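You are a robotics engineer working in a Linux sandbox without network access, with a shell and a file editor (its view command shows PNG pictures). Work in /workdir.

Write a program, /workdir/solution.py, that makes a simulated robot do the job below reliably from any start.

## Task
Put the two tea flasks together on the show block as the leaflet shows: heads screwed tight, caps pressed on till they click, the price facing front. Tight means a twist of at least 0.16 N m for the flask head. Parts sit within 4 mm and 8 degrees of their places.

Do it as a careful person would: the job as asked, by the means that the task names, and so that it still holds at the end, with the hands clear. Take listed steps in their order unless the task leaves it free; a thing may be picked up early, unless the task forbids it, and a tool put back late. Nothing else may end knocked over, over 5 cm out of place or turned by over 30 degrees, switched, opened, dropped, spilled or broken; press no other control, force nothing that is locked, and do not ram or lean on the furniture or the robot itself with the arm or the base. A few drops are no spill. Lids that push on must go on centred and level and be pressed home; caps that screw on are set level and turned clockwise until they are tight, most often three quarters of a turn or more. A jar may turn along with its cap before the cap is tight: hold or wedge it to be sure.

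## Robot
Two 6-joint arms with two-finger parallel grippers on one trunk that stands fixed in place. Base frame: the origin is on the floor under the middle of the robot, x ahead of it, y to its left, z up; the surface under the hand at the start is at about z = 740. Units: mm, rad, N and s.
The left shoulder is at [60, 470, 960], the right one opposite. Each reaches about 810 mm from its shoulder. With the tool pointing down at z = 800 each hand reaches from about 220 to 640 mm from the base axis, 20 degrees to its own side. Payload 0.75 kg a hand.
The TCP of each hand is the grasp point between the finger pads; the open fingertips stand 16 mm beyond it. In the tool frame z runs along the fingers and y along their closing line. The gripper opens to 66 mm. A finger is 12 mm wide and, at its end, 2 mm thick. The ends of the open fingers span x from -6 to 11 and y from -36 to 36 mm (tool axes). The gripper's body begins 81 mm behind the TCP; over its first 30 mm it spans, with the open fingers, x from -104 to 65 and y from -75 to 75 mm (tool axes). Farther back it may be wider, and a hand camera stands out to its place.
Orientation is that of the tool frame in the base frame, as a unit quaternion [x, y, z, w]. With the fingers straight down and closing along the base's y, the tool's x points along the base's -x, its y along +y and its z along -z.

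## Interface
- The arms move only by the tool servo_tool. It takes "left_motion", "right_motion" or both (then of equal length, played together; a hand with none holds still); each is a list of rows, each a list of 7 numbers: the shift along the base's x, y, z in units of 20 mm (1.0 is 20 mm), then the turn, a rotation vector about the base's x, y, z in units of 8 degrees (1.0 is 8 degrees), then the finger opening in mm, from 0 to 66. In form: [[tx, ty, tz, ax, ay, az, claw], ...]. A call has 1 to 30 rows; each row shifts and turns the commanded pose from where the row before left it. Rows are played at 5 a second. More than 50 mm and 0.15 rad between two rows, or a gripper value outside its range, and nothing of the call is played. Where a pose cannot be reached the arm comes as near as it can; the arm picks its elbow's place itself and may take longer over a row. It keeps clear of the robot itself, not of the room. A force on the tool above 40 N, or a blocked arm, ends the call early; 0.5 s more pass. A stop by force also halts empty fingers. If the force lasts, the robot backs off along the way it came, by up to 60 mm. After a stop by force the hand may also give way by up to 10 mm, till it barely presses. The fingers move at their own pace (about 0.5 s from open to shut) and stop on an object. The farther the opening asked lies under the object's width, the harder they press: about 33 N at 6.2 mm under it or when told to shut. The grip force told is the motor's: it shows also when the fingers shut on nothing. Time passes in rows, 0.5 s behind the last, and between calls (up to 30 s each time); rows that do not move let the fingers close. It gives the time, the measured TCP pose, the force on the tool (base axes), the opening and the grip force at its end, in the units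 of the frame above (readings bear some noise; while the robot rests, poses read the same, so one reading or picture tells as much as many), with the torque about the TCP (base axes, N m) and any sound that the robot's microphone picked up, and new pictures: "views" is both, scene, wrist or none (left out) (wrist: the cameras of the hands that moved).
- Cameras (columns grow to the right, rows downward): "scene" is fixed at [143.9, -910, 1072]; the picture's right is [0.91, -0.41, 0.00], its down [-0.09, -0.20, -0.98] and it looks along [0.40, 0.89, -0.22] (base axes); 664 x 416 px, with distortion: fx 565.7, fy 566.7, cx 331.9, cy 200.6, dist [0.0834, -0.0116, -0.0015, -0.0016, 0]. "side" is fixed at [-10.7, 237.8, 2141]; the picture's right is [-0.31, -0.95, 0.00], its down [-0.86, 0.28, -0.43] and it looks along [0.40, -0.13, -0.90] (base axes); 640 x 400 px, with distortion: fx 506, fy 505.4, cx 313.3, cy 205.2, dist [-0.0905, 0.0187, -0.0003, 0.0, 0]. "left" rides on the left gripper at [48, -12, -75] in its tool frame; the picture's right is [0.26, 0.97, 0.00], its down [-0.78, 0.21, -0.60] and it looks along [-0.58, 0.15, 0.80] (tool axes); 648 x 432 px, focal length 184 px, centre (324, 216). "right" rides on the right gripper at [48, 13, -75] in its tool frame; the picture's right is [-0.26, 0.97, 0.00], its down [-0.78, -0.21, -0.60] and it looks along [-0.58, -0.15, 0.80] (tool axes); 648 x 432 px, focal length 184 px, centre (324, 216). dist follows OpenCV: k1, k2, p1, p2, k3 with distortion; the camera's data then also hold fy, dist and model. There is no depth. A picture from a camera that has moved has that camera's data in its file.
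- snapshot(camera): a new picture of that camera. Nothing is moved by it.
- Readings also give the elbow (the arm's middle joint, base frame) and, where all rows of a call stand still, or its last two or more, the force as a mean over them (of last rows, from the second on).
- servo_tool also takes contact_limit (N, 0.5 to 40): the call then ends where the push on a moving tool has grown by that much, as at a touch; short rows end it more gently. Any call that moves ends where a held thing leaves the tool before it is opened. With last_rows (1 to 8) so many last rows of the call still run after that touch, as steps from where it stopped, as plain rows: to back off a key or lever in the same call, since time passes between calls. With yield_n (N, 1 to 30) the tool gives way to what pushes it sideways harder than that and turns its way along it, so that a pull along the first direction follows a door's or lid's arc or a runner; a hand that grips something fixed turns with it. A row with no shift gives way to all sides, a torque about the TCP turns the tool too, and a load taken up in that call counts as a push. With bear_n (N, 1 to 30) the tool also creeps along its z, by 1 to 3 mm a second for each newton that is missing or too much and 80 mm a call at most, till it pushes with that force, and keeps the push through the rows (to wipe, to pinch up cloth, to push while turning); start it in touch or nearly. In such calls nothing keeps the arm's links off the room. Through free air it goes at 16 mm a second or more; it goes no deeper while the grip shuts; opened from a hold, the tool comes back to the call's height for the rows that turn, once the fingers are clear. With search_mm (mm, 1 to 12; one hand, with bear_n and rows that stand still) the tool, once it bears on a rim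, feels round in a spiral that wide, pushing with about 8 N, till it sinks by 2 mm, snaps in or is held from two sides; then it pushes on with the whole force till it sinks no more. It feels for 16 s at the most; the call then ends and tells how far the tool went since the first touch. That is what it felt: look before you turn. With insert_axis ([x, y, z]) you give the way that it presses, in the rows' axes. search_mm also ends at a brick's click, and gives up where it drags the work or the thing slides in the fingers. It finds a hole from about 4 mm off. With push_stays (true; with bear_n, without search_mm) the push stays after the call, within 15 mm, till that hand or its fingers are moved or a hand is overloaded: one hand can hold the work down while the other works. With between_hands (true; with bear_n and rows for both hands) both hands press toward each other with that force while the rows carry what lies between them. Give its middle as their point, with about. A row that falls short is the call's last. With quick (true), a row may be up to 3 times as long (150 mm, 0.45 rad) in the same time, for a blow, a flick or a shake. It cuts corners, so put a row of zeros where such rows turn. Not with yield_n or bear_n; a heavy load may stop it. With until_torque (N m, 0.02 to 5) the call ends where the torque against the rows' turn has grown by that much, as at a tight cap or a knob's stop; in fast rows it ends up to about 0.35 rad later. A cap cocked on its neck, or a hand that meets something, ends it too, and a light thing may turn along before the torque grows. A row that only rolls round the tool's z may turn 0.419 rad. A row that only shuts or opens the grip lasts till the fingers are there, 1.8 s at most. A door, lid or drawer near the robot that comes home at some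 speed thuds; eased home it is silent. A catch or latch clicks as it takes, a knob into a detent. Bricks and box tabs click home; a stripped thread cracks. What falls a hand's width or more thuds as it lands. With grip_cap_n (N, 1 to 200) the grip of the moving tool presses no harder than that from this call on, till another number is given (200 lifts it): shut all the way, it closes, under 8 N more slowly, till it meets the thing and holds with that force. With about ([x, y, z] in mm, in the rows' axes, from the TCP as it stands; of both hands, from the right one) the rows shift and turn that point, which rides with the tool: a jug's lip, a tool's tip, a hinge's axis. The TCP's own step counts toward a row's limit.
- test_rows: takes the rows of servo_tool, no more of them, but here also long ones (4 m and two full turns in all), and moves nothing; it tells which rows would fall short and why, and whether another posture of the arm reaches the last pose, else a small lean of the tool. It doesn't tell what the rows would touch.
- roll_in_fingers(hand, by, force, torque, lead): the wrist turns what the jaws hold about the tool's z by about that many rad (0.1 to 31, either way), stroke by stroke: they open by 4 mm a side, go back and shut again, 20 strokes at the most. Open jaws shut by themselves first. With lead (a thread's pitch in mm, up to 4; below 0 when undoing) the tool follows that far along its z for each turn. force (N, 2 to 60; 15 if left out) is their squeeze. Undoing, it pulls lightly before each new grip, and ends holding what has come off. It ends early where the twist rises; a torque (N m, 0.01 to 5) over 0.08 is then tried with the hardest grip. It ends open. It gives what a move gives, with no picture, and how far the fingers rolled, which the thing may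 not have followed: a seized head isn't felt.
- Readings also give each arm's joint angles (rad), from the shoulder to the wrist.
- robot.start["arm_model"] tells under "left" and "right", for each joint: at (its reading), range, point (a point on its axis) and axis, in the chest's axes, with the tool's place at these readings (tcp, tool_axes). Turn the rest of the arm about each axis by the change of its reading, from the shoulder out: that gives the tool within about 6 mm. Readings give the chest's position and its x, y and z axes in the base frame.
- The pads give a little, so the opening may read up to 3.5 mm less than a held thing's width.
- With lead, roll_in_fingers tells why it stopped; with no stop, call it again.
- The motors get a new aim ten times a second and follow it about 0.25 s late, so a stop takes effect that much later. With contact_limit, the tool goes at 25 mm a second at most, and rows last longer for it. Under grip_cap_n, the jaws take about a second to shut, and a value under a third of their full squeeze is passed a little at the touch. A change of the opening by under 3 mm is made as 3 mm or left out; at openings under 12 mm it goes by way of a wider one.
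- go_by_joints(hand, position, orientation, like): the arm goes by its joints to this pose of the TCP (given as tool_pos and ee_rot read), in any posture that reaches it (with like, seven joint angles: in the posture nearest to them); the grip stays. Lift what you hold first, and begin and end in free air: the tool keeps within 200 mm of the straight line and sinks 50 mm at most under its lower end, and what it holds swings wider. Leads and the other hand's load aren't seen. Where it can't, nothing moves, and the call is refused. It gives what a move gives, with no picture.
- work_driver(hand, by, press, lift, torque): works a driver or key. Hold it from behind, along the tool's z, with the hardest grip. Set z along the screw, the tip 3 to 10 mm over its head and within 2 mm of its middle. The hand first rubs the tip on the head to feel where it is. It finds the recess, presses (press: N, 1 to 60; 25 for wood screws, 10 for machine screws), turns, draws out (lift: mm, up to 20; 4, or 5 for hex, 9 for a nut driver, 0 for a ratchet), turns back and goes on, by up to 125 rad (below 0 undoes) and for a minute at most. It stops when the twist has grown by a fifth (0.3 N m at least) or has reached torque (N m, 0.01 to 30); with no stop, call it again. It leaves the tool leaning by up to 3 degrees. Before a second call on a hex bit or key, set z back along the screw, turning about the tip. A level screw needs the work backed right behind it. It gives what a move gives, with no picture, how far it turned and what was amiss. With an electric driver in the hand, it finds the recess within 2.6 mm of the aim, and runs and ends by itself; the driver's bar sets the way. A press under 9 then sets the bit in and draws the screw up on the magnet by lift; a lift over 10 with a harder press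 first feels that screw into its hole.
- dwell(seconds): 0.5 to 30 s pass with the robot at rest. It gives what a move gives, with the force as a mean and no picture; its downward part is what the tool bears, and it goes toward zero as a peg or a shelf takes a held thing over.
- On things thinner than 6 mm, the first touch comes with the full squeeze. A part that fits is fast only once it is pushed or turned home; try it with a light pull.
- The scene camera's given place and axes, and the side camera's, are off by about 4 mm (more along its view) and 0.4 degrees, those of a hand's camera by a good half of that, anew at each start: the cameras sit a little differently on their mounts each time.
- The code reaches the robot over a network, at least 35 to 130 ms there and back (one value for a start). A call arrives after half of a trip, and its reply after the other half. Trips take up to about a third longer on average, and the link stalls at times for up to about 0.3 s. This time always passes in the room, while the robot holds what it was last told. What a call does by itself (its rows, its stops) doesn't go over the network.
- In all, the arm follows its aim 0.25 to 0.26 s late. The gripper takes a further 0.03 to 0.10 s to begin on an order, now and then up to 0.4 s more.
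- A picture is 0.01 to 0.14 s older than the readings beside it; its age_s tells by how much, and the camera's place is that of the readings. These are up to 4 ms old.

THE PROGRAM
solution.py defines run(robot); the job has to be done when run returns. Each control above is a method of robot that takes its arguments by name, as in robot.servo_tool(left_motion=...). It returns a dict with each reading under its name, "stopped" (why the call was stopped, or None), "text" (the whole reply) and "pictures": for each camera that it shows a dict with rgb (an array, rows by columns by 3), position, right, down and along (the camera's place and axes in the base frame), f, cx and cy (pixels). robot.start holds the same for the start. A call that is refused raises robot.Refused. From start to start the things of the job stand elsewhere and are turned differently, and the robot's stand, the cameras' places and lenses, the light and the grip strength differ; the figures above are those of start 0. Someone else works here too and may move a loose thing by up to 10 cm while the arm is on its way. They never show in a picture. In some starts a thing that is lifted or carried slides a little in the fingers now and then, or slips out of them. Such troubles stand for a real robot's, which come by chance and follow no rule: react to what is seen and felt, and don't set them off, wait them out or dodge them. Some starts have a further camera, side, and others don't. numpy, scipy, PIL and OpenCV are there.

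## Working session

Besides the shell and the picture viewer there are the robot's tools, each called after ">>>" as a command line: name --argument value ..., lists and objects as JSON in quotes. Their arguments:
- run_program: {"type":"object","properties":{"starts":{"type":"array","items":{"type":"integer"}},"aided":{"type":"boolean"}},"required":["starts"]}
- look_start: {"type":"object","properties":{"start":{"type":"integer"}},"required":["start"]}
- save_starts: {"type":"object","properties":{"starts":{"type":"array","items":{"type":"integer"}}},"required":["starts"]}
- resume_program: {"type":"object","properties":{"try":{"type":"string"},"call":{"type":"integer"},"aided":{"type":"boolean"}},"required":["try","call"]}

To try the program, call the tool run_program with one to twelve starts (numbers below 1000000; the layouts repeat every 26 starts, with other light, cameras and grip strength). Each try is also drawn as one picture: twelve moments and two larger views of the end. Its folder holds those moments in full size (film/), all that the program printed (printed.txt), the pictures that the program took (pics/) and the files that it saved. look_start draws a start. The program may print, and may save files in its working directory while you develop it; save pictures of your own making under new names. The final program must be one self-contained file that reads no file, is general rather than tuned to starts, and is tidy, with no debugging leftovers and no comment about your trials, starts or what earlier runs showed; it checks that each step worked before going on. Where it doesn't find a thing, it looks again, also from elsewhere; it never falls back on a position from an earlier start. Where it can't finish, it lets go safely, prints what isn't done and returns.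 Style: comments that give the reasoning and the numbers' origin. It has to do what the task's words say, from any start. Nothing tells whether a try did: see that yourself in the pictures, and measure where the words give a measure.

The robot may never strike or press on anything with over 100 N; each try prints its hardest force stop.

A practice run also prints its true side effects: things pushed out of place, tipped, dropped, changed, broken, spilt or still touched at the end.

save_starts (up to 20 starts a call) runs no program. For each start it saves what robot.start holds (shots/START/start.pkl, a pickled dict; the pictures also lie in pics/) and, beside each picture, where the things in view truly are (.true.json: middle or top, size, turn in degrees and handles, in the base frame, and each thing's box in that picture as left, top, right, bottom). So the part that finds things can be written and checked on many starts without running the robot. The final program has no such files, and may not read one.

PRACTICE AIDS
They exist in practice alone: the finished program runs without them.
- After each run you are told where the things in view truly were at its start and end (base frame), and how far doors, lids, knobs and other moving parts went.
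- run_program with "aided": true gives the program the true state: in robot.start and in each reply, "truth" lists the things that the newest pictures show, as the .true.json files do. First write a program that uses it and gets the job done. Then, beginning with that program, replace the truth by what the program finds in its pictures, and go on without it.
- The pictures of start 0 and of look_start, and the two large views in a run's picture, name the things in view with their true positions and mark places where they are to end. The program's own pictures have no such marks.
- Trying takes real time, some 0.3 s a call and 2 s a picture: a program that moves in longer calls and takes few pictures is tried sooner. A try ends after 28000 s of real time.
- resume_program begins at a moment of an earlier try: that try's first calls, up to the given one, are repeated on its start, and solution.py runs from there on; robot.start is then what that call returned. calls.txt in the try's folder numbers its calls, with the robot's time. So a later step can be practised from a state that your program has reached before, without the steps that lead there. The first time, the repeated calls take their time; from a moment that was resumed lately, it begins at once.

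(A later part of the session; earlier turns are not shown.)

```bash
cd /workdir; sed -n 1600,2040p solution.py; grep -h recheck runs/042_*/dev.txt | head -20
```

```text
    def check_placed(self, arm, part, picture=None):
        """Sharpen the pose of a part in its place. Where the picture does not bear it out, the other hand's
        camera has a look; that has a free view, so it can ask for a good fit."""
        if picture and self.confirm(part, picture):
            return
        other = self.arms[-arm.side]
        there = self.confirm(part, self.inspect(other, part.middle), FOUND)
        self.park(other)
        if not there:
            for lost in [part] + [p for p in self.parts.values() if p.offered and self.mate(p) is part]:
                lost.T, lost.placed, lost.finished = None, False, False
            raise Trouble(f'the {part.name} is not in its place')

    def fetch(self, part):
        """Take the part so that it can go to its place, or else move it to where it can be taken so."""
        goal = self.goal(part)
        own = min(self.arms.values(), key=lambda arm: np.linalg.norm(arm.base()[:3, 3] - goal[:3, 3]))
        arms = [own, self.arms[-own.side]]
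        for arm in arms[:1] if part.side else arms:
            plan = self.plan(self.use(arm.side), part, goal)
            if plan:
                self.pick(arm, part, plan)
                return

        def detours():
            start = part.T
            for arm in arms:
                for rest in self.rests(part, [own, arm]):
                    plan = self.plan(arm, part, rest)
                    part.T = rest
                    onward = plan and self.plan(own, part, goal)
                    part.T = start
                    if onward:
                        yield 1 / (plan[0] + onward[0]), (arm, plan, rest)

        _, detour = best_of(itertools.islice(detours(), 12), 1 / 6)
        if detour is None:
            picture = self.inspect(self.use(1 if part.middle[1] > 0 else -1), part.middle)
            self.recheck(part, picture, GOOD)   # something else may have been taken for it
            raise Trouble(f'the {part.name} cannot be taken where it lies')
        arm, plan, rest = detour
        if self.pick(self.use(arm.side), part, plan) and not self.set_down(arm, rest):
            self.put_aside(arm)

    def line_up(self, arm, offset):
        """Bring the held part to that offset from its place, by sight of it and its mate; gives the tool's pose."""
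        part, mate = arm.held, self.mate(arm.held)
        for k in range(4):
            picture = self.look(arm)
            self.check_held(arm, picture)
            if mate:
                self.check_placed(arm, mate, picture)
            elif picture.support < 0.5:         # the board and the block do not both fit
                self.watch_block(arm, picture)
            T, foot = self.goal(part) @ offset @ inv(arm.in_hand), arm.in_hand[:3, 3]
            if k == 0:
                arm.glide(T, step=5)
            elif arm.near(T, foot, 0.9):
                break
            else:
                arm.settle(T, foot, 0.7)
        return arm.tool()

    def lower(self, arm, lined_up, height, wiggle=0):
        """Lower the held part to that height over its place; gives the height at which it is then seen.
        The joints are so soft that a part which lands on a rim presses with a few newtons only."""
        def over(tool):
            return apply(tool, arm.in_hand[:3, 3])[2] - self.goal(arm.held)[2, 3]

        T = shifted(lined_up, (height - over(lined_up)) * EZ)
        arm.glide(T, step=3, free=False)
        if wiggle:
            arm.play(arm.sure(arm.follow([shifted(T, by) for by in circle(wiggle, 0, 12)] + [T] * 2)), free=False)
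        self.check_held(arm, self.look(arm))
        return over(arm.tool())

    def level(self, arm, spun):
        """Right the held part where it is; gives its height over its place."""
        goal = self.goal(arm.held) @ spun
        height = (arm.tool() @ arm.in_hand - goal)[2, 3]
        arm.play(arm.line(shifted(goal, height * EZ) @ inv(arm.in_hand), 3) or [arm.q], free=False)
        return height

    def onto_mate(self, arm, spun):
        """Lower a part the first 8 mm, then all the way; True if it got there. If it lands on a rim, it is
        tried again a little nearer or farther, since a camera errs most along its view."""
        part, depth, forward = arm.held, STACK[arm.held.kind][2], np.cross(arm.tool()[:3, 1], EZ)
        # The fingers on a strainer's rim meet the neck; once half way in, it slides the rest by itself.
        stages = [(depth - 8, max(depth - 8, 0) + 3), (2.5, 20) if part.kind is STRAINER else (-1.5, 3)][:1 + (depth > 8)]
        # A head that is let go cocked can spring off; the other parts right themselves.
        askew = (4 if part.kind in (HEAD, CAP) else 15) * DEG
        for ahead in (0, -1.5, 1.5):
            aside = self.goal(part)[:3, :3].T @ forward * ahead
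            lined_up = self.line_up(arm, shifted(spun, (depth + 6) * EZ + aside))
            down = all(any(self.lower(arm, lined_up, height, wiggle) < enough for wiggle in (0, 1.5, 2.5))
                       for height, enough in stages)
            if down and lean(arm.tool() @ arm.in_hand) < askew:
                return True
            height = self.level(arm, spun)      # drawn out cocked, it would take its mate along
            if down and part.kind is HEAD:      # and so would a head whose thread has caught
                return True
            self.lift(arm, shifted(arm.tool(), (depth + 18 - height) * EZ))
            if self.mate(part):
                self.check_placed(arm, self.mate(part))
        return False

    def into_slot(self, arm):
        """Lower the sign between its slot's sloping lips. Held, it jams there at a degree of twist; let go, it
        slides home. From the top of a lip it would fall over, so it has to be seen well below their ridge."""
        depth = STACK[SIGN][2]
        for across in (-0.7, -1.5, 0.3, -2.3, 1.2):     # the hand drifts a little outward as it sinks
            lined_up = self.line_up(arm, pose((across, 0, depth + 6)))
            if self.lower(arm, lined_up, depth - 7) < depth - 1.8:
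                return True
            arm.glide(shifted(lined_up, 12 * EZ))
        return False

    def insert(self, arm):
        """Put the held part in its place, and see that it sits."""
        part = arm.held
        spun = self.hover(arm, self.goal(part), STACK[part.kind][2] + 25)
        if spun is None:
            return self.put_aside(arm)
        part.offered = True
        if not (self.into_slot(arm) if part.kind is SIGN else self.onto_mate(arm, spun)):
            raise Trouble(f'the {part.name} does not go in')
        self.release(arm)
        part.T = self.goal(part) @ spun
        if self.seated(part, self.look(arm)):
            return
        # A head that is on its thread would bring the flask along if it were taken up again, so make sure.
        part.T = self.goal(part) @ spun if part.T is None else part.T
        picture = self.inspect(arm, part.middle)
        if self.mate(part):
            self.check_placed(arm, self.mate(part), picture)
        if not self.seated(part, picture):
            raise Trouble(f'the {part.name} does not sit right')

    def seated(self, part, picture):
        """Whether the part is level and down on its mate, which centres it; if not, it is to be taken up again."""
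        goal = self.goal(part)
        free = freedom((1.5, 1.5, 1.5), (2, 2, 0 if part.kind.round else 4))
        score, T = best_of(sightings_near(part, [picture], self.things(part), free, 4))
        # A bare neck passes for a strainer with scores up to 0.5; for the other parts its colour is wrong.
        off = T[:3, 3] - goal[:3, 3] if score > (0.57 if part.kind is STRAINER else 0.5) else None
        leeway = (7.5 if part.kind is SIGN else 5) * DEG    # the sign leans by up to 5 degrees in its slot
        sits = off is not None and np.hypot(*off[:2]) < 5.5 and abs(off[2]) < 3 and lean(T) < leeway
        part.T = levelled(T, goal[2, 3]) if sits else None if off is None else T
        part.placed, part.finished = sits, sits and part.kind not in (RING, HEAD, CAP)
        return sits

    # -- turning ---------------------------------------------------------------

    def turning_stance(self, arm, part, span, reach):
        """(tilt, middle azimuth, span, postures) for strokes about the part's axis. Friction in a stretched
        arm reads as force and would trip the 40 N stop, so a wrist that is to press keeps within less reach."""
        foot, options = pose(part.T[:3, 3]), []
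        ahead = heading(foot[:3, 3] - arm.base()[:3, 3])
        for tilt, aside, share in itertools.product(range(35, 81, 5), (0, -12, 12, -24, 24), (1, 0.7, 0.45)):
            poses = [foot @ grasp(TURNING_HEIGHT[part.kind], ahead + aside * DEG + a * share * span, tilt * DEG)
                     for a in np.linspace(0.5, -0.5, 9)]
            for path in filter(None, (arm.follow(poses, q) for q in arm.solve(poses[0]))):
                cost = max(strain(q, reach) + arm.dislike(q) for q in path) + 6 * (1 - share) + abs(aside) / 24
                options.append((cost, (tilt * DEG, ahead + aside * DEG, share * span, path)))
        for _, stance in sorted(options, key=lambda option: option[0]):
            if self.clearance(arm, stance[3][::2], OPEN, cap=5) > 1.5:
                return stance
        raise Trouble(f'the {arm.name} hand cannot turn the {part.name}')

    def reach_round(self, arm, part, T, q):
        """Bring the open hand to the pose T at the part: round its axis if it is there already."""
        arm.opening = OPEN
        near = np.linalg.norm(apply(arm.tool(), PAD) - apply(T, PAD)) < 15
        path = arm.line(T, 20) if near else None
        if path and np.abs(path[-1] - q).max() < 0.5:
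            arm.play(path)
        else:
            self.withdraw(arm, part)
            self.travel(arm, arm.sure(arm.solve(clear_of(part, T), q)))
            before = part.T
            self.check_placed(arm, part, self.look(arm))
            T = shifted(T, part.T[:3, 3] - before[:3, 3])
            arm.settle(clear_of(part, T), within=2)
            arm.glide(T)
        arm.settle(T, within=1.5)

    def stroke(self, arm, part, stance, angle, press):
        """Grip, turn clockwise by that angle while pressing down, and let go; gives the turn made."""
        tilt, middle, span, path = stance
        foot = part.T[:3, 3]
        self.reach_round(arm, part, pose(foot) @ grasp(TURNING_HEIGHT[part.kind], middle + angle / 2, tilt),
                         path[round((1 - angle / span) * 4)])
        arm.grip(0, 30)
        if arm.gap < TURNING_WIDTH[part.kind] - 7:
            raise Trouble(f'the fingers shut without the {part.name}')
        start, foot = arm.tool(), part.T[:3, 3]
        # The flask has play on the block; a small shift with each stroke works it to the middle of its seat.
        centring = (self.seat(part) - foot).clip(-0.7, 0.7) * [1, 1, 0]
        end = shifted(turned(start, -angle * EZ, foot), centring)
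        if press:
            arm.play([arm.q] * (2 + press // 5), -press * EZ, free=False)
        arm.glide(end, step=16, push=-press * EZ, free=False)
        if press:
            arm.play([arm.sure(arm.solve(end, arm.q))] * 3, free=False)
        arm.grip(OPEN)
        return -twist(arm.tool(), start)[5]

    def turn(self, arm, part, stance, angle, press):
        """Turn the part clockwise in even strokes, and draw back; gives the turn made."""
        span, made = stance[2], 0
        for strokes_left in range(int(abs(angle) / span + 0.95) or 1, 0, -1):
            step = self.stroke(arm, part, stance, np.clip((angle - made) / strokes_left, -span, span), press)
            made += step
            if press:
                part.sink_to(min(part.sunk + PITCH * step / (2 * np.pi), HEAD_TRAVEL))
            self.check_placed(arm, part, self.look(arm))
        self.withdraw(arm, part)
        return made

    def see_loop(self, ring, picture):
        """Measure where the ring's loop points. If it is not seen it is behind the flask, and is taken to be
        at the clockwise end of that stretch, so that no turn overshoots."""
        head = self.parts[HEAD, ring.side]
        self.confirm(head if head.placed else self.mate(ring), picture)
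        score, T = by_loop(ring.at(self.goal(ring)), [picture], self.things(ring))
        ring.T = pose(T[:3, 3]) @ spin(heading(T[:3, 0]) if score > 0.35 else heading(T[:3, 3] - picture.eye) - HIDDEN)
        return score > 0.35

    def loop_error(self, ring):
        """How far the loop has to turn clockwise to point outward."""
        return wrap(heading(ring.T[:3, 0]) - heading(self.goal(ring)[:3, 0]))

    def point_loop(self, arm, ring):
        """Turn the flask, and the ring with it, till the loop points outward: by the neck while that is bare,
        else by the head, and then hardly backward, so as not to undo it."""
        head, stance, seen = self.parts[HEAD, ring.side], None, True
        handle, back = (head, 12 * DEG) if head.placed else (self.mate(ring), np.pi)
        for _ in range(7):
            if seen and abs(self.loop_error(ring)) < 3.5 * DEG:
                return
            stance = stance or self.turning_stance(arm, handle, 60 * DEG, 572)
            self.turn(arm, handle, stance, (self.loop_error(ring) + back) % (2 * np.pi) - back, 0)
            seen = self.see_loop(ring, self.inspect(arm, ring.middle))
        raise Trouble(f'the {ring.name} does not follow its flask')

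    def depth_seen(self, head, picture):
        """How far the head is seen to have sunk on its flask, to about a millimetre; 0 if it is not made out."""
        score, T = best_of(sightings_near(head, [picture], self.things(head), freedom(2, (0.3, 0.3, 0)), 3))
        return max(self.mate(head).T[2, 3] + STACK[HEAD][1] - T[2, 3], 0) if score > 0.35 else 0

    def screw(self, arm, head):
        """Screw the head tight, then go on turning, flask and all, till the loop points outward again.

        The other hand cannot reach this seat to hold the flask, so the turning hand wedges it down.
        The flask then slips on its boot at about 0.055 N m + 8.8 mm times the press: 14 N hold it
        while the head runs down, and a loop that follows the hand under 20 N or more shows that the
        head has borne over 0.23 N m.
        """
        ring, mark = self.parts[RING, head.side], None
        wide, narrow = self.turning_stance(arm, head, 60 * DEG, 555), self.turning_stance(arm, head, 26 * DEG, 548)
        for attempt in range(10):
            if head.tight:
                return self.point_loop(arm, ring)
            if mark is None:                    # run the head down, or bring the loop round into sight
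                turn = self.turn(arm, head, wide, 2 * np.pi * max((HEAD_TRAVEL - head.sunk) / PITCH, 1 / 3), 14)
            else:                               # after a setback, keep farther from the force stop
                turn = self.turn(arm, head, narrow, 52 * DEG, max(24 - 2 * len(arm.shunned), 20))
            picture = self.inspect(arm, ring.middle)
            seen = self.see_loop(ring, picture)
            if not head.threaded:               # a head that is stuck cocked would take its flask along too
                depth = self.depth_seen(head, picture)
                head.threaded = depth > HEAD_TRAVEL - 2
                if not head.threaded:
                    head.sink_to(depth)
                    if attempt < 2:
                        continue
                    head.placed = False
                    raise Trouble(f'the thread of the {head.name} has not taken')
            loop = heading(ring.T[:3, 0])
            # Over two strokes, a share of 0.68 means that the flask followed all through the second.
            head.tight = seen and mark is not None and wrap(mark - loop) > 0.68 * turn > 20 * DEG
            in_sight_for = (loop - heading(ring.middle - picture.eye) - HIDDEN) % (2 * np.pi)
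            mark = loop if seen and in_sight_for > 55 * DEG else None
        raise Trouble(f'the {head.name} does not get tight')

    # -- pressing --------------------------------------------------------------

    def click(self, arm, cap):
        """Press the cap's middle with the shut fingertips, harder and harder, till it is heard to click."""
        if cap.sunk:
            return
        ahead = heading(cap.T[:3, 3] - arm.base()[:3, 3])

        def touch(azimuth, tilt, over):
            return pose(cap.T[:3, 3]) @ grasp(CAP.height + over, azimuth, tilt, FINGERTIPS)

        def clicked():
            return 'snap' in arm.heard or 'click' in arm.heard

        stances = [(strain(q, 548) + arm.dislike(q) + tilt / 20, ahead + aside * DEG, tilt * DEG, q)
                   for tilt in range(30, 71, 5) for aside in (0, -15, 15, -30, 30)
                   for q in arm.solve(touch(ahead + aside * DEG, tilt * DEG, 0))]
        _, azimuth, tilt, q = arm.sure(min(stances, key=lambda stance: stance[0], default=None))
        arm.opening = OPEN
        self.travel(arm, arm.sure(arm.solve(touch(azimuth, tilt, 22), q)))
        self.check_placed(arm, cap, self.look(arm))
        arm.grip(0, 30)
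        # The 40 N stop acts a quarter of a second late, so a brisk push gets some 20 N further.
        for forces, rows in ((range(12, 41, 4), 2), ([48], 5), ([62], 5)):
            arm.glide(touch(azimuth, tilt, 4))
            arm.settle(touch(azimuth, tilt, 4), FINGERTIPS, 0.8)
            arm.heard = ''
            with contextlib.suppress(Stopped):
                arm.glide(touch(azimuth, tilt, -1), step=3, free=False)
                q = arm.q
                for force in forces:
                    if not clicked():
                        arm.play([q] * rows, -force * EZ, free=False)
                arm.play([q] * 4, free=False)
            if clicked():
                cap.sink_to(CAP_TRAVEL)
            arm.glide(touch(azimuth, tilt, 22))
            if cap.sunk:
                return arm.grip(OPEN)
        raise Trouble(f'the {cap.name} does not click')

    # -- the whole of it -------------------------------------------------------

    def advance(self, part):
        holder = next((arm for arm in self.arms.values() if arm.held), None)
        # After some setbacks a fresh grip may do better, but the sign cannot stand by itself meanwhile.
        if holder and (holder.held is not part or part.setbacks > 2 and part.kind is not SIGN):
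            self.put_aside(holder)
        elif holder:
            self.insert(holder)
        elif part.T is None:
            self.find(part)
        elif not part.placed:
            if part.kind is SIGN:               # its slot has little play, so the block is measured anew
                self.inspect(self.use(1), self.goal(part)[:3, 3])
            self.fetch(part)
        else:
            {RING: self.point_loop, HEAD: self.screw, CAP: self.click}[part.kind](self.use(part.side), part)
            part.finished = True

    def review(self):
        """Look the finished display over; True if the later work has left the earlier as it was."""
        for side in (1, -1):
            arm, ring = self.use(side), self.parts[RING, side]
            picture = self.inspect(arm, ring.middle)
            ring.finished = self.see_loop(ring, picture) and abs(self.loop_error(ring)) < 5.5 * DEG
            for key in ((CAP, side), (SIGN, 0)):
                self.check_placed(arm, self.parts[key], picture)
        self.park(arm)
        return not self.undone()

    def undone(self):
        return [part for part in self.parts.values() if not part.finished]

    def recover(self):
        """Get the hands into free air after a setback, and forget the place of what has left the fingers."""
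        for arm in self.arms.values():
            arm.shunned.append(arm.q)
            if arm.held and not self.holds(arm):
                arm.held.T, arm.held = None, None
            if arm.held:
                arm.held.setbacks += 1
                if self.clearance(arm, [arm.q], arm.gap, apply(arm.in_hand, arm.held.kind.skin)) < 10:
                    self.lift(arm, shifted(arm.tool(), (STACK[arm.held.kind][2] + 12) * EZ))
                arm.jump(arm.order)
            elif not self.parked(arm):
                arm.grip(OPEN)
                self.lift(arm, backed(arm.tool(), 45))
                self.park(arm)

    def work(self):
        """Do the parts in the leaflet's order. A part takes three steps at most when all goes well."""
        upset, steps = False, collections.Counter()
        while True:
            part = next(iter(self.undone()), None)
            steps[part] += 1
            if steps[part] > 20:
                raise Trouble(f'the {part.name if part else "last look"} failed again and again')
            try:
                if upset:
                    self.recover()
                if part:
                    self.advance(part)
                elif self.review():
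                    return
                upset = False
            except Trouble as trouble:
                print(f'Trying again: {trouble}.')
                upset = True
            if part and part.finished:
                for arm in self.arms.values():
                    arm.shunned = []

    def let_go(self):
        """Set down what is held and get the hands clear, as far as that can be done."""
        with contextlib.suppress(Trouble):
            self.recover()
        for arm in self.arms.values():
            with contextlib.suppress(Trouble):
                if arm.held:
                    self.put_aside(arm)
                self.park(arm)


def overviews(robot):
    """Pictures that may show the whole kit: those of the start, then new ones."""
    cameras = [name for name in ('scene', 'side', 'left', 'right') if name in robot.start['pictures']]
    yield from (robot.start['pictures'][name] for name in cameras)
    yield from (robot.snapshot(camera=name)['pictures'][name] for name in cameras)


def begin(robot):
    """A job whose arms are calibrated on the kit; None if the kit is not found."""
    for overview in overviews(robot):
        try:
            job = Job(robot, locate_kit(Picture(overview)))
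            job.survey()
            return job
        except Trouble as trouble:
            print(f'Looking again: {trouble}.')
    return None


def run(robot):
    job = begin(robot)
    if job is None:
        print('Nothing is done: the kit was not found.')
        return
    try:
        job.work()
        print('Done: both flasks and the price sign stand on the show block.')
    except Exception as trouble:                # whatever ends the work, the hands have to let go
        job.let_go()
        print(f'Given up: {trouble}. Not done: {", ".join(part.name for part in job.undone()) or "that look"}.')
[610 1086s]  recheck left cap 194 False
[632 1088s]  recheck right cap 174 e-t [-0.9 -0.4 -1. ] tilt 0/0 z748
[634 1124s]  recheck right cap 70 e-t [-2.  -1.1  0.3] tilt 0/0 z748
[442 851s]  recheck right head 123 e-t [-0.4  1.   1.2] tilt 0/0 z748
[326 673s]  recheck left head 43 e-t [ 2.1  0.1 -1. ] tilt 0/0 z748
```

```bash
cd /workdir; cp solution.py tmp/final_043.py; grep -n "open(\|truth\|pickle" solution.py
```

```text
604:    The readings are degrees off the truth, but a few constants explain that to half a millimetre:
```

>>> run_program --starts '[300,301,302,303,304,305,306,307,308,309,310,311]'

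```text
start 300: the program ran to its end; ended at 1386 s after 783 calls; force stops 0; side effects: none; picture: runs/043_start300/film.png
truly, at the start (base frame, mm): flask boot middle [385.0, 361.0, 761.0], turned 179.0 degrees; tea flask middle [654.0, 269.0, 813.0], turned 8.0 degrees; tea strainer middle [523.0, 475.0, 773.0], turned 0.0 degrees; carry ring middle [484.0, 225.0, 759.0], turned 0.0 degrees; flask boot middle [389.0, -112.0, 761.0], turned -44.0 degrees; tea flask middle [643.0, -150.0, 813.0], turned -90.0 degrees; tea strainer middle [612.0, -220.0, 773.0], turned -125.0 degrees; carry ring middle [484.0, -125.0, 759.0], turned 0.0 degrees; price sign middle [428.0, 50.0, 772.0], turned -90.0 degrees; flask head middle [658.0, 408.0, 766.0], turned -46.0 degrees; spout cap middle [473.0, 420.0, 757.0], turned -90.0 degrees; flask head middle [643.0, -330.0, 766.0], turned -90.0 degrees; spout cap middle [473.0, -320.0, 757.0], turned -90.0 degrees; blue kit board middle [553.0, 50.0, 750.0], turned -90.0 degrees; show block middle [575.0, 50.0, 760.0], turned -90.0 degrees
truly, at the end (base frame, mm): flask boot middle [590.0, 109.0, 773.0], turned 58.0 degrees; tea flask middle [589.0, 109.0, 829.0], turned 3.0 degrees; tea strainer middle [589.0, 110.0, 877.0], turned -42.0 degrees; carry ring middle [588.0, 120.0, 879.0], turned 91.0 degrees; flask boot middle [590.0, -12.0, 773.0], turned -160.0 degrees; tea flask middle [590.0, -13.0, 829.0], turned -95.0 degrees; tea strainer middle [590.0, -13.0, 877.0], turned -65.0 degrees; carry ring middle [590.0, -24.0, 879.0], turned -90.0 degrees; price sign middle [532.0, 48.0, 784.0], turned -90.0 degrees; flask head middle [589.0, 109.0, 902.0], turned 118.0 degrees; spout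 cap middle [589.0, 109.0, 918.0], turned -109.0 degrees; flask head middle [590.0, -13.0, 902.0], turned -179.0 degrees; spout cap middle [590.0, -13.0, 918.0], turned -68.0 degrees; grey tub middle [418.0, -625.0, 760.0], turned -90.0 degrees; blue kit board middle [553.0, 50.0, 750.0], turned -90.0 degrees; show block middle [575.0, 49.0, 760.0], turned -90.0 degrees
Done: both flasks and the price sign stand on the show block.

start 301: the program ran to its end; ended at 1696 s after 949 calls; force stops 0; side effects: none; picture: runs/043_start301/film.png
truly, at the start (base frame, mm): flask boot middle [444.0, 360.0, 761.0], turned 4.0 degrees; tea flask middle [693.0, 150.0, 813.0], turned -90.0 degrees; tea strainer middle [626.0, 322.0, 773.0], turned 117.0 degrees; carry ring middle [534.0, 125.0, 759.0], turned 0.0 degrees; flask boot middle [412.0, -293.0, 758.0], turned 178.0 degrees; tea flask middle [693.0, -250.0, 813.0], turned -90.0 degrees; tea strainer middle [599.0, -307.0, 773.0], turned 94.0 degrees; carry ring middle [534.0, -225.0, 759.0], turned 0.0 degrees; price sign middle [478.0, -50.0, 772.0], turned -90.0 degrees; flask head middle [693.0, 330.0, 766.0], turned -90.0 degrees; spout cap middle [523.0, 320.0, 757.0], turned -90.0 degrees; flask head middle [693.0, -430.0, 766.0], turned -90.0 degrees; spout cap middle [529.0, -438.0, 757.0], turned 54.0 degrees; blue kit board middle [603.0, -50.0, 750.0], turned -90.0 degrees; show block middle [625.0, -50.0, 760.0], turned -90.0 degrees
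truly, at the end (base frame, mm): flask boot middle [641.0, 8.0, 773.0], turned -148.0 degrees; tea flask middle [641.0, 8.0, 829.0], turned -91.0 degrees; tea strainer middle [640.0, 8.0, 877.0], turned 90.0 degrees; carry ring middle [641.0, 20.0, 879.0], turned 89.0 degrees; flask boot middle [639.0, -111.0, 773.0], turned 81.0 degrees; tea flask middle [639.0, -111.0, 829.0], turned -132.0 degrees; tea strainer middle [639.0, -111.0, 877.0], turned 83.0 degrees; carry ring middle [639.0, -121.0, 879.0], turned -91.0 degrees; price sign middle [579.0, -51.0, 784.0], turned -90.0 degrees; flask head middle [641.0, 8.0, 902.0], turned 123.0 degrees; spout cap middle [641.0, 8.0, 918.0], turned -65.0 degrees; flask head middle [639.0, -111.0, 902.0], turned 118.0 degrees; spout cap middle [639.0, -111.0, 918.0], turned 95.0 degrees; grey tub middle [468.0, -725.0, 760.0], turned -90.0 degrees; security tag middle [298.0, -740.0, 750.0], turned -110.0 degrees; blue kit board middle [603.0, -50.0, 750.0], turned -90.0 degrees
Done: both flasks and the price sign stand on the show block.

start 302: the program ran to its end; ended at 1226 s after 679 calls; force stops 0; side effects: none; picture: runs/043_start302/film.png
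truly, at the start (base frame, mm): flask boot middle [367.0, 103.0, 758.0], turned -112.0 degrees; tea flask middle [643.0, 150.0, 813.0], turned -90.0 degrees; tea strainer middle [709.0, 229.0, 773.0], turned 74.0 degrees; carry ring middle [484.0, 125.0, 759.0], turned 0.0 degrees; flask boot middle [302.0, -120.0, 753.0], turned 152.0 degrees; tea flask middle [643.0, -250.0, 813.0], turned -90.0 degrees; tea strainer middle [551.0, -381.0, 773.0], turned 90.0 degrees; carry ring middle [484.0, -225.0, 759.0], turned 0.0 degrees; price sign middle [428.0, -50.0, 772.0], turned -90.0 degrees; flask head middle [643.0, 330.0, 766.0], turned -90.0 degrees; spout cap middle [466.0, 340.0, 757.0], turned -38.0 degrees; flask head middle [649.0, -397.0, 766.0], turned 40.0 degrees; spout cap middle [473.0, -420.0, 757.0], turned -90.0 degrees; blue kit board middle [553.0, -50.0, 750.0], turned -90.0 degrees; show block middle [576.0, -50.0, 760.0], turned -90.0 degrees
truly, at the end (base frame, mm): flask boot middle [591.0, 9.0, 773.0], turned -141.0 degrees; tea flask middle [591.0, 9.0, 829.0], turned -39.0 degrees; tea strainer middle [590.0, 9.0, 877.0], turned 62.0 degrees; carry ring middle [590.0, 20.0, 879.0], turned 92.0 degrees; flask boot middle [590.0, -111.0, 773.0], turned 56.0 degrees; tea flask middle [591.0, -112.0, 829.0], turned -79.0 degrees; tea strainer middle [592.0, -112.0, 877.0], turned 99.0 degrees; carry ring middle [591.0, -123.0, 879.0], turned -91.0 degrees; price sign middle [531.0, -50.0, 784.0], turned -90.0 degrees; flask head middle [591.0, 9.0, 902.0], turned 16.0 degrees; spout cap middle [591.0, 9.0, 918.0], turned -58.0 degrees; flask head middle [591.0, -112.0, 902.0], turned -108.0 degrees; spout cap middle [591.0, -112.0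, 918.0], turned -71.0 degrees; grey tub middle [418.0, -725.0, 760.0], turned -90.0 degrees; blue kit board middle [553.0, -50.0, 750.0], turned -90.0 degrees; show block middle [575.0, -51.0, 760.0], turned -90.0 degrees
Done: both flasks and the price sign stand on the show block.

start 303: the program ran to its end; ended at 1233 s after 711 calls; force stops 0; side effects: none; picture: runs/043_start303/film.png
truly, at the start (base frame, mm): flask boot middle [377.0, 197.0, 760.0], turned -55.0 degrees; tea flask middle [643.0, 250.0, 813.0], turned -90.0 degrees; tea strainer middle [571.0, 464.0, 773.0], turned 80.0 degrees; carry ring middle [484.0, 225.0, 759.0], turned 0.0 degrees; flask boot middle [385.0, -365.0, 761.0], turned 153.0 degrees; tea flask middle [643.0, -150.0, 813.0], turned -90.0 degrees; tea strainer middle [717.0, -365.0, 773.0], turned 39.0 degrees; carry ring middle [484.0, -125.0, 759.0], turned 0.0 degrees; price sign middle [428.0, 50.0, 772.0], turned -90.0 degrees; flask head middle [649.0, 379.0, 766.0], turned -128.0 degrees; spout cap middle [458.0, 405.0, 757.0], turned -14.0 degrees; flask head middle [643.0, -330.0, 766.0], turned -90.0 degrees; spout cap middle [473.0, -320.0, 757.0], turned -90.0 degrees; blue kit board middle [553.0, 50.0, 750.0], turned -90.0 degrees; show block middle [575.0, 50.0, 760.0], turned -90.0 degrees
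truly, at the end (base frame, mm): flask boot middle [593.0, 110.0, 773.0], turned -25.0 degrees; tea flask middle [593.0, 109.0, 829.0], turned -102.0 degrees; tea strainer middle [593.0, 109.0, 877.0], turned 29.0 degrees; carry ring middle [593.0, 120.0, 879.0], turned 89.0 degrees; flask boot middle [591.0, -9.0, 773.0], turned 83.0 degrees; tea flask middle [591.0, -8.0, 829.0], turned -73.0 degrees; tea strainer middle [591.0, -8.0, 877.0], turned 68.0 degrees; carry ring middle [591.0, -19.0, 879.0], turned -89.0 degrees; price sign middle [531.0, 52.0, 784.0], turned -91.0 degrees; flask head middle [593.0, 109.0, 902.0], turned 41.0 degrees; spout cap middle [593.0, 109.0, 918.0], turned -38.0 degrees; flask head middle [591.0, -8.0, 902.0], turned 69.0 degrees; spout cap middle [591.0, -8.0, 918.0], turned -70.0 degrees; grey tub middle [418.0, -625.0, 760.0], turned -90.0 degrees; security tag middle [248.0, -640.0, 750.0], turned -110.0 degrees; blue kit board middle [553.0, 50.0, 750.0], turned -90.0 degrees
Done: both flasks and the price sign stand on the show block.

start 304: the program ran to its end; ended at 1389 s after 797 calls; force stops 0; side effects: none; picture: runs/043_start304/film.png
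truly, at the start (base frame, mm): flask boot middle [413.0, 237.0, 761.0], turned -1.0 degrees; tea flask middle [660.0, 159.0, 813.0], turned -122.0 degrees; tea strainer middle [715.0, 312.0, 773.0], turned -159.0 degrees; carry ring middle [484.0, 125.0, 759.0], turned 0.0 degrees; flask boot middle [307.0, -142.0, 753.0], turned 73.0 degrees; tea flask middle [660.0, -245.0, 813.0], turned -168.0 degrees; tea strainer middle [714.0, -452.0, 773.0], turned 167.0 degrees; carry ring middle [484.0, -225.0, 759.0], turned 0.0 degrees; price sign middle [428.0, -50.0, 772.0], turned -90.0 degrees; flask head middle [643.0, 330.0, 766.0], turned -90.0 degrees; spout cap middle [473.0, 320.0, 757.0], turned -90.0 degrees; flask head middle [643.0, -430.0, 766.0], turned -90.0 degrees; spout cap middle [473.0, -420.0, 757.0], turned -90.0 degrees; blue kit board middle [553.0, -50.0, 750.0], turned -90.0 degrees; show block middle [576.0, -50.0, 760.0], turned -90.0 degrees
truly, at the end (base frame, mm): flask boot middle [591.0, 10.0, 773.0], turned -146.0 degrees; tea flask middle [591.0, 11.0, 829.0], turned -132.0 degrees; tea strainer middle [591.0, 11.0, 877.0], turned -169.0 degrees; carry ring middle [591.0, 21.0, 879.0], turned 91.0 degrees; flask boot middle [589.0, -111.0, 773.0], turned 156.0 degrees; tea flask middle [588.0, -111.0, 829.0], turned -160.0 degrees; tea strainer middle [588.0, -111.0, 877.0], turned -166.0 degrees; carry ring middle [588.0, -121.0, 879.0], turned -90.0 degrees; price sign middle [530.0, -51.0, 784.0], turned -90.0 degrees; flask head middle [591.0, 11.0, 902.0], turned 150.0 degrees; spout cap middle [591.0, 11.0, 918.0], turned -111.0 degrees; flask head middle [588.0, -111.0, 902.0], turned 125.0 degrees; spout cap middle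 [588.0, -111.0, 918.0], turned -63.0 degrees; grey tub middle [418.0, -725.0, 760.0], turned -90.0 degrees; security tag middle [248.0, -740.0, 750.0], turned -110.0 degrees; blue kit board middle [553.0, -50.0, 750.0], turned -90.0 degrees
Trying again: the left hand does not get to its place.
Done: both flasks and the price sign stand on the show block.

start 305: the program ran to its end; ended at 1248 s after 728 calls; force stops 0; side effects: none; picture: runs/043_start305/film.png
truly, at the start (base frame, mm): flask boot middle [369.0, 202.0, 758.0], turned -36.0 degrees; tea flask middle [643.0, 200.0, 813.0], turned -90.0 degrees; tea strainer middle [574.0, 233.0, 773.0], turned 148.0 degrees; carry ring middle [484.0, 175.0, 759.0], turned 0.0 degrees; flask boot middle [418.0, -96.0, 761.0], turned -11.0 degrees; tea flask middle [643.0, -200.0, 813.0], turned -90.0 degrees; tea strainer middle [530.0, -253.0, 773.0], turned 101.0 degrees; carry ring middle [484.0, -175.0, 759.0], turned 0.0 degrees; price sign middle [428.0, 0.0, 772.0], turned -90.0 degrees; flask head middle [661.0, 374.0, 766.0], turned -146.0 degrees; spout cap middle [473.0, 370.0, 757.0], turned -90.0 degrees; flask head middle [628.0, -345.0, 766.0], turned -20.0 degrees; spout cap middle [473.0, -322.0, 757.0], turned 54.0 degrees; blue kit board middle [553.0, 0.0, 750.0], turned -90.0 degrees; show block middle [575.0, 0.0, 760.0], turned -90.0 degrees
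truly, at the end (base frame, mm): flask boot middle [593.0, 60.0, 773.0], turned 179.0 degrees; tea flask middle [593.0, 60.0, 829.0], turned -93.0 degrees; tea strainer middle [594.0, 60.0, 877.0], turned 160.0 degrees; carry ring middle [594.0, 71.0, 879.0], turned 91.0 degrees; flask boot middle [590.0, -60.0, 773.0], turned -161.0 degrees; tea flask middle [590.0, -60.0, 829.0], turned -66.0 degrees; tea strainer middle [591.0, -59.0, 877.0], turned 148.0 degrees; carry ring middle [590.0, -70.0, 879.0], turned -91.0 degrees; price sign middle [531.0, 0.0, 784.0], turned -91.0 degrees; flask head middle [593.0, 60.0, 902.0], turned 44.0 degrees; spout cap middle [593.0, 60.0, 918.0], turned -119.0 degrees; flask head middle [590.0, -60.0, 902.0], turned -137.0 degrees; spout cap middle [590.0, -60.0, 918.0], turned 74.0 degrees; grey tub middle [418.0, -675.0, 760.0], turned -90.0 degrees; security tag middle [248.0, -690.0, 750.0], turned -110.0 degrees; blue kit board middle [553.0, 0.0, 750.0], turned -90.0 degrees
Done: both flasks and the price sign stand on the show block.

start 306: the program ran to its end; ended at 1349 s after 788 calls; force stops 0; side effects: none; picture: runs/043_start306/film.png
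truly, at the start (base frame, mm): flask boot middle [442.0, 81.0, 761.0], turned 101.0 degrees; tea flask middle [683.0, 166.0, 813.0], turned -49.0 degrees; tea strainer middle [607.0, 218.0, 773.0], turned -173.0 degrees; carry ring middle [534.0, 125.0, 759.0], turned 0.0 degrees; flask boot middle [445.0, -469.0, 761.0], turned 89.0 degrees; tea flask middle [693.0, -250.0, 813.0], turned -90.0 degrees; tea strainer middle [583.0, -416.0, 773.0], turned 75.0 degrees; carry ring middle [534.0, -225.0, 759.0], turned 0.0 degrees; price sign middle [478.0, -50.0, 772.0], turned -90.0 degrees; flask head middle [685.0, 366.0, 766.0], turned 22.0 degrees; spout cap middle [538.0, 350.0, 757.0], turned 144.0 degrees; flask head middle [676.0, -446.0, 766.0], turned -111.0 degrees; spout cap middle [523.0, -420.0, 757.0], turned -90.0 degrees; blue kit board middle [603.0, -50.0, 750.0], turned -90.0 degrees; show block middle [626.0, -50.0, 760.0], turned -90.0 degrees
truly, at the end (base frame, mm): flask boot middle [640.0, 9.0, 773.0], turned -2.0 degrees; tea flask middle [639.0, 9.0, 829.0], turned 14.0 degrees; tea strainer middle [640.0, 9.0, 877.0], turned 179.0 degrees; carry ring middle [639.0, 20.0, 879.0], turned 92.0 degrees; flask boot middle [641.0, -110.0, 773.0], turned 37.0 degrees; tea flask middle [641.0, -111.0, 829.0], turned -82.0 degrees; tea strainer middle [641.0, -111.0, 877.0], turned 3.0 degrees; carry ring middle [641.0, -122.0, 879.0], turned -90.0 degrees; price sign middle [582.0, -51.0, 784.0], turned -90.0 degrees; flask head middle [639.0, 9.0, 902.0], turned -166.0 degrees; spout cap middle [639.0, 9.0, 918.0], turned 154.0 degrees; flask head middle [641.0, -111.0, 902.0], turned 128.0 degrees; spout cap middle [641.0, -111.0,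 918.0], turned -78.0 degrees; grey tub middle [468.0, -725.0, 760.0], turned -90.0 degrees; security tag middle [298.0, -740.0, 750.0], turned -110.0 degrees; blue kit board middle [603.0, -50.0, 750.0], turned -90.0 degrees
Done: both flasks and the price sign stand on the show block.

start 307: the program ran to its end; ended at 2147 s after 533 calls; force stops 0; side effects: none; picture: runs/043_start307/film.png
truly, at the start (base frame, mm): flask boot middle [390.0, 398.0, 761.0], turned -1.0 degrees; tea flask middle [643.0, 200.0, 813.0], turned -90.0 degrees; tea strainer middle [603.0, 312.0, 773.0], turned 55.0 degrees; carry ring middle [484.0, 175.0, 759.0], turned 0.0 degrees; flask boot middle [386.0, -218.0, 761.0], turned 152.0 degrees; tea flask middle [643.0, -200.0, 813.0], turned -90.0 degrees; tea strainer middle [535.0, -483.0, 758.0], turned -174.0 degrees; carry ring middle [484.0, -175.0, 759.0], turned 0.0 degrees; price sign middle [428.0, 0.0, 772.0], turned -90.0 degrees; flask head middle [643.0, 380.0, 766.0], turned -90.0 degrees; spout cap middle [473.0, 370.0, 757.0], turned -90.0 degrees; flask head middle [643.0, -380.0, 766.0], turned -90.0 degrees; spout cap middle [487.0, -383.0, 757.0], turned -179.0 degrees; blue kit board middle [553.0, 0.0, 750.0], turned -90.0 degrees; show block middle [575.0, 0.0, 760.0], turned -90.0 degrees
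truly, at the end (base frame, mm): flask boot middle [592.0, 59.0, 773.0], turned -31.0 degrees; tea flask middle [592.0, 59.0, 829.0], turned -98.0 degrees; tea strainer middle [591.0, 60.0, 894.0], turned 58.0 degrees; carry ring middle [592.0, 69.0, 879.0], turned 92.0 degrees; flask boot middle [592.0, -60.0, 773.0], turned 142.0 degrees; tea flask middle [593.0, -60.0, 829.0], turned -70.0 degrees; tea strainer middle [535.0, -483.0, 758.0], turned -174.0 degrees; carry ring middle [593.0, -72.0, 879.0], turned -90.0 degrees; price sign middle [428.0, 0.0, 772.0], turned -90.0 degrees; flask head middle [643.0, 380.0, 766.0], turned -90.0 degrees; spout cap middle [473.0, 370.0, 757.0], turned -90.0 degrees; flask head middle [643.0, -380.0, 766.0], turned -90.0 degrees; spout cap middle [487.0, -383.0, 757.0], turned -179.0 degrees; grey tub middle [418.0, -675.0, 760.0], turned -90.0 degrees; security tag middle [248.0, -690.0, 750.0], turned -110.0 degrees; blue kit board middle [553.0, 0.0, 750.0], turned -90.0 degrees
Trying again: the left strainer does not sit right.
Trying again: the left strainer cannot be taken where it lies.
Trying again: the left strainer cannot be taken where it lies.
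Trying again: the left strainer cannot be taken where it lies.
Trying again: the left strainer cannot be taken where it lies.
Trying again: the left strainer cannot be taken where it lies.
Trying again: the left strainer cannot be taken where it lies.
Given up: the left strainer failed again and again. Not done: left strainer, right strainer, left head, right head, left cap, right cap, price sign.

start 308: the program ran to its end; ended at 1345 s after 750 calls; force stops 0; side effects: none; picture: runs/043_start308/film.png
truly, at the start (base frame, mm): flask boot middle [375.0, 334.0, 759.0], turned -60.0 degrees; tea flask middle [643.0, 250.0, 813.0], turned -90.0 degrees; tea strainer middle [778.0, 350.0, 758.0], turned -84.0 degrees; carry ring middle [484.0, 225.0, 759.0], turned 0.0 degrees; flask boot middle [379.0, -138.0, 760.0], turned 175.0 degrees; tea flask middle [633.0, -150.0, 813.0], turned 82.0 degrees; tea strainer middle [717.0, -256.0, 773.0], turned -70.0 degrees; carry ring middle [484.0, -125.0, 759.0], turned 0.0 degrees; price sign middle [428.0, 50.0, 772.0], turned -90.0 degrees; flask head middle [660.0, 418.0, 766.0], turned -95.0 degrees; spout cap middle [473.0, 420.0, 757.0], turned -90.0 degrees; flask head middle [634.0, -340.0, 766.0], turned -33.0 degrees; spout cap middle [473.0, -320.0, 757.0], turned -90.0 degrees; blue kit board middle [553.0, 50.0, 750.0], turned -90.0 degrees; show block middle [575.0, 50.0, 760.0], turned -90.0 degrees
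truly, at the end (base frame, mm): flask boot middle [592.0, 110.0, 773.0], turned 88.0 degrees; tea flask middle [592.0, 110.0, 829.0], turned -102.0 degrees; tea strainer middle [592.0, 109.0, 877.0], turned -68.0 degrees; carry ring middle [592.0, 120.0, 879.0], turned 88.0 degrees; flask boot middle [592.0, -11.0, 773.0], turned -45.0 degrees; tea flask middle [592.0, -11.0, 829.0], turned 82.0 degrees; tea strainer middle [592.0, -10.0, 877.0], turned -54.0 degrees; carry ring middle [592.0, -21.0, 879.0], turned -92.0 degrees; price sign middle [531.0, 49.0, 784.0], turned -90.0 degrees; flask head middle [592.0, 110.0, 902.0], turned 79.0 degrees; spout cap middle [592.0, 110.0, 918.0], turned -111.0 degrees; flask head middle [592.0, -11.0, 902.0], turned -108.0 degrees; spout cap middle [592.0, -11.0, 918.0], turned -69.0 degrees; grey tub middle [418.0, -625.0, 760.0], turned -90.0 degrees; security tag middle [248.0, -640.0, 750.0], turned -110.0 degrees; blue kit board middle [553.0, 50.0, 750.0], turned -90.0 degrees
Trying again: the left arm stopped: stopped in row 6 (left hand): the held thing left the tool; the commanded pose is now the measured one.
Done: both flasks and the price sign stand on the show block.

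start 309: the program ran to its end; ended at 1286 s after 721 calls; force stops 0; side effects: none; picture: runs/043_start309/film.png
truly, at the start (base frame, mm): flask boot middle [377.0, 193.0, 760.0], turned 128.0 degrees; tea flask middle [643.0, 150.0, 813.0], turned -90.0 degrees; tea strainer middle [722.0, 327.0, 773.0], turned 172.0 degrees; carry ring middle [484.0, 125.0, 759.0], turned 0.0 degrees; flask boot middle [509.0, -326.0, 761.0], turned 125.0 degrees; tea flask middle [643.0, -250.0, 813.0], turned -90.0 degrees; tea strainer middle [532.0, -427.0, 773.0], turned -116.0 degrees; carry ring middle [484.0, -225.0, 759.0], turned 0.0 degrees; price sign middle [428.0, -50.0, 772.0], turned -90.0 degrees; flask head middle [643.0, 330.0, 766.0], turned -90.0 degrees; spout cap middle [464.0, 330.0, 757.0], turned 75.0 degrees; flask head middle [631.0, -396.0, 766.0], turned 95.0 degrees; spout cap middle [473.0, -420.0, 757.0], turned -90.0 degrees; blue kit board middle [553.0, -50.0, 750.0], turned -90.0 degrees; show block middle [575.0, -50.0, 760.0], turned -90.0 degrees
truly, at the end (base frame, mm): flask boot middle [593.0, 10.0, 773.0], turned 178.0 degrees; tea flask middle [593.0, 10.0, 829.0], turned -94.0 degrees; tea strainer middle [592.0, 10.0, 877.0], turned 164.0 degrees; carry ring middle [593.0, 22.0, 879.0], turned 91.0 degrees; flask boot middle [591.0, -109.0, 773.0], turned 81.0 degrees; tea flask middle [590.0, -109.0, 829.0], turned -78.0 degrees; tea strainer middle [591.0, -109.0, 877.0], turned -82.0 degrees; carry ring middle [590.0, -119.0, 879.0], turned -90.0 degrees; price sign middle [533.0, -50.0, 784.0], turned -90.0 degrees; flask head middle [593.0, 10.0, 902.0], turned 152.0 degrees; spout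 cap middle [593.0, 10.0, 918.0], turned 58.0 degrees; flask head middle [590.0, -109.0, 902.0], turned -48.0 degrees; spout cap middle [590.0, -109.0, 918.0], turned -71.0 degrees; grey tub middle [418.0, -725.0, 760.0], turned -90.0 degrees; security tag middle [248.0, -740.0, 750.0], turned -110.0 degrees; blue kit board middle [553.0, -50.0, 750.0], turned -90.0 degrees
Trying again: the left arm cannot go that way.
Done: both flasks and the price sign stand on the show block.

start 310: the program ran to its end; ended at 1295 s after 759 calls; force stops 0; side effects: none; picture: runs/043_start310/film.png
truly, at the start (base frame, mm): flask boot middle [422.0, 326.0, 761.0], turned -120.0 degrees; tea flask middle [643.0, 250.0, 813.0], turned -90.0 degrees; tea strainer middle [543.0, 292.0, 773.0], turned 78.0 degrees; carry ring middle [484.0, 225.0, 759.0], turned 0.0 degrees; flask boot middle [473.0, -225.0, 761.0], turned -90.0 degrees; tea flask middle [643.0, -150.0, 813.0], turned -90.0 degrees; tea strainer middle [578.0, -428.0, 758.0], turned -17.0 degrees; carry ring middle [484.0, -125.0, 759.0], turned 0.0 degrees; price sign middle [428.0, 50.0, 772.0], turned -90.0 degrees; flask head middle [643.0, 430.0, 766.0], turned -90.0 degrees; spout cap middle [473.0, 420.0, 757.0], turned -90.0 degrees; flask head middle [643.0, -330.0, 766.0], turned -90.0 degrees; spout cap middle [473.0, -320.0, 757.0], turned -90.0 degrees; blue kit board middle [553.0, 50.0, 750.0], turned -90.0 degrees; show block middle [575.0, 50.0, 760.0], turned -90.0 degrees
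truly, at the end (base frame, mm): flask boot middle [591.0, 110.0, 773.0], turned 78.0 degrees; tea flask middle [590.0, 110.0, 829.0], turned -103.0 degrees; tea strainer middle [590.0, 110.0, 877.0], turned 73.0 degrees; carry ring middle [591.0, 122.0, 879.0], turned 91.0 degrees; flask boot middle [591.0, -10.0, 773.0], turned 173.0 degrees; tea flask middle [591.0, -11.0, 829.0], turned -79.0 degrees; tea strainer middle [591.0, -10.0, 877.0], turned 58.0 degrees; carry ring middle [591.0, -21.0, 879.0], turned -89.0 degrees; price sign middle [533.0, 51.0, 784.0], turned -90.0 degrees; flask head middle [590.0, 110.0, 902.0], turned 67.0 degrees; spout cap middle [590.0, 110.0, 918.0], turned -109.0 degrees; flask head middle [591.0, -11.0, 902.0], turned -168.0 degrees; spout cap middle [591.0, -11.0, 918.0], turned -70.0 degrees; grey tub middle [418.0, -625.0, 760.0], turned -90.0 degrees; security tag middle [248.0, -640.0, 750.0], turned -110.0 degrees; blue kit board middle [553.0, 50.0, 750.0], turned -90.0 degrees
Trying again: the right hand does not get to its place.
Done: both flasks and the price sign stand on the show block.

start 311: the program ran to its end; ended at 1299 s after 736 calls; force stops 0; side effects: none; picture: runs/043_start311/film.png
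truly, at the start (base frame, mm): flask boot middle [386.0, 299.0, 761.0], turned -85.0 degrees; tea flask middle [651.0, 263.0, 813.0], turned -116.0 degrees; tea strainer middle [771.0, 358.0, 758.0], turned 80.0 degrees; carry ring middle [484.0, 225.0, 759.0], turned 0.0 degrees; flask boot middle [374.0, -183.0, 759.0], turned 148.0 degrees; tea flask middle [648.0, -135.0, 813.0], turned -162.0 degrees; tea strainer middle [530.0, -314.0, 773.0], turned -77.0 degrees; carry ring middle [484.0, -125.0, 759.0], turned 0.0 degrees; price sign middle [428.0, 50.0, 772.0], turned -90.0 degrees; flask head middle [631.0, 397.0, 766.0], turned 69.0 degrees; spout cap middle [473.0, 420.0, 757.0], turned -90.0 degrees; flask head middle [643.0, -330.0, 766.0], turned -90.0 degrees; spout cap middle [473.0, -320.0, 757.0], turned -90.0 degrees; blue kit board middle [553.0, 50.0, 750.0], turned -90.0 degrees; show block middle [576.0, 50.0, 760.0], turned -90.0 degrees
truly, at the end (base frame, mm): flask boot middle [592.0, 111.0, 773.0], turned 124.0 degrees; tea flask middle [592.0, 112.0, 829.0], turned -136.0 degrees; tea strainer middle [592.0, 112.0, 877.0], turned 37.0 degrees; carry ring middle [592.0, 123.0, 879.0], turned 90.0 degrees; flask boot middle [593.0, -9.0, 773.0], turned -71.0 degrees; tea flask middle [594.0, -9.0, 829.0], turned -160.0 degrees; tea strainer middle [594.0, -10.0, 877.0], turned -146.0 degrees; carry ring middle [594.0, -21.0, 879.0], turned -92.0 degrees; price sign middle [533.0, 50.0, 784.0], turned -90.0 degrees; flask head middle [592.0, 112.0, 902.0], turned -129.0 degrees; spout cap middle [592.0, 112.0, 918.0], turned -110.0 degrees; flask head middle [594.0, -9.0, 902.0], turned 52.0 degrees; spout cap middle [594.0,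 -9.0, 918.0], turned -70.0 degrees; grey tub middle [418.0, -625.0, 760.0], turned -90.0 degrees; security tag middle [248.0, -640.0, 750.0], turned -110.0 degrees; blue kit board middle [553.0, 50.0, 750.0], turned -90.0 degrees
Done: both flasks and the price sign stand on the show block.
```

```bash
cd /workdir; cmp solution.py tmp/final_043.py && echo same; ls runs/043_start307; ls runs/043_start307/pics | wc -l; tail -5 runs/043_start307/calls.txt | cut -c1-250; cat tmp/pm.py
```

```text
same
calls.txt
film
film.png
pics
printed.txt
solution.py
400
529 2133.9 s snapshot
530 2140.3 s servo_tool
531 2142.9 s servo_tool
532 2146.2 s servo_tool
533 2147.0 s go_by_joints
import sys,glob,cv2,numpy as np
# pm.py run first last [cols]: montage of a try's own pictures (upright)
a=sys.argv;fs=[f for f in sorted(glob.glob(glob.glob(f'/workdir/runs/{a[1]}*')[0]+'/pics/*.png')) if int(a[2])<=int(f.split('/')[-1].split('_')[0])<=int(a[3])]
cols=int(a[4]) if len(a)>4 else 3;W,Hh=432,288
m=np.zeros((Hh*((len(fs)+cols-1)//cols),W*cols,3),np.uint8)
for k,f in enumerate(fs):
    i=cv2.resize(cv2.imread(f)[::-1,::-1],(W,Hh),interpolation=cv2.INTER_AREA).copy();cv2.putText(i,f.split('/')[-1],(3,14),0,.5,(0,255,255));m[k//cols*Hh:k//cols*Hh+Hh,k%cols*W:k%cols*W+W]=i
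cv2.imwrite('/workdir/tmp/m.png',m)
```

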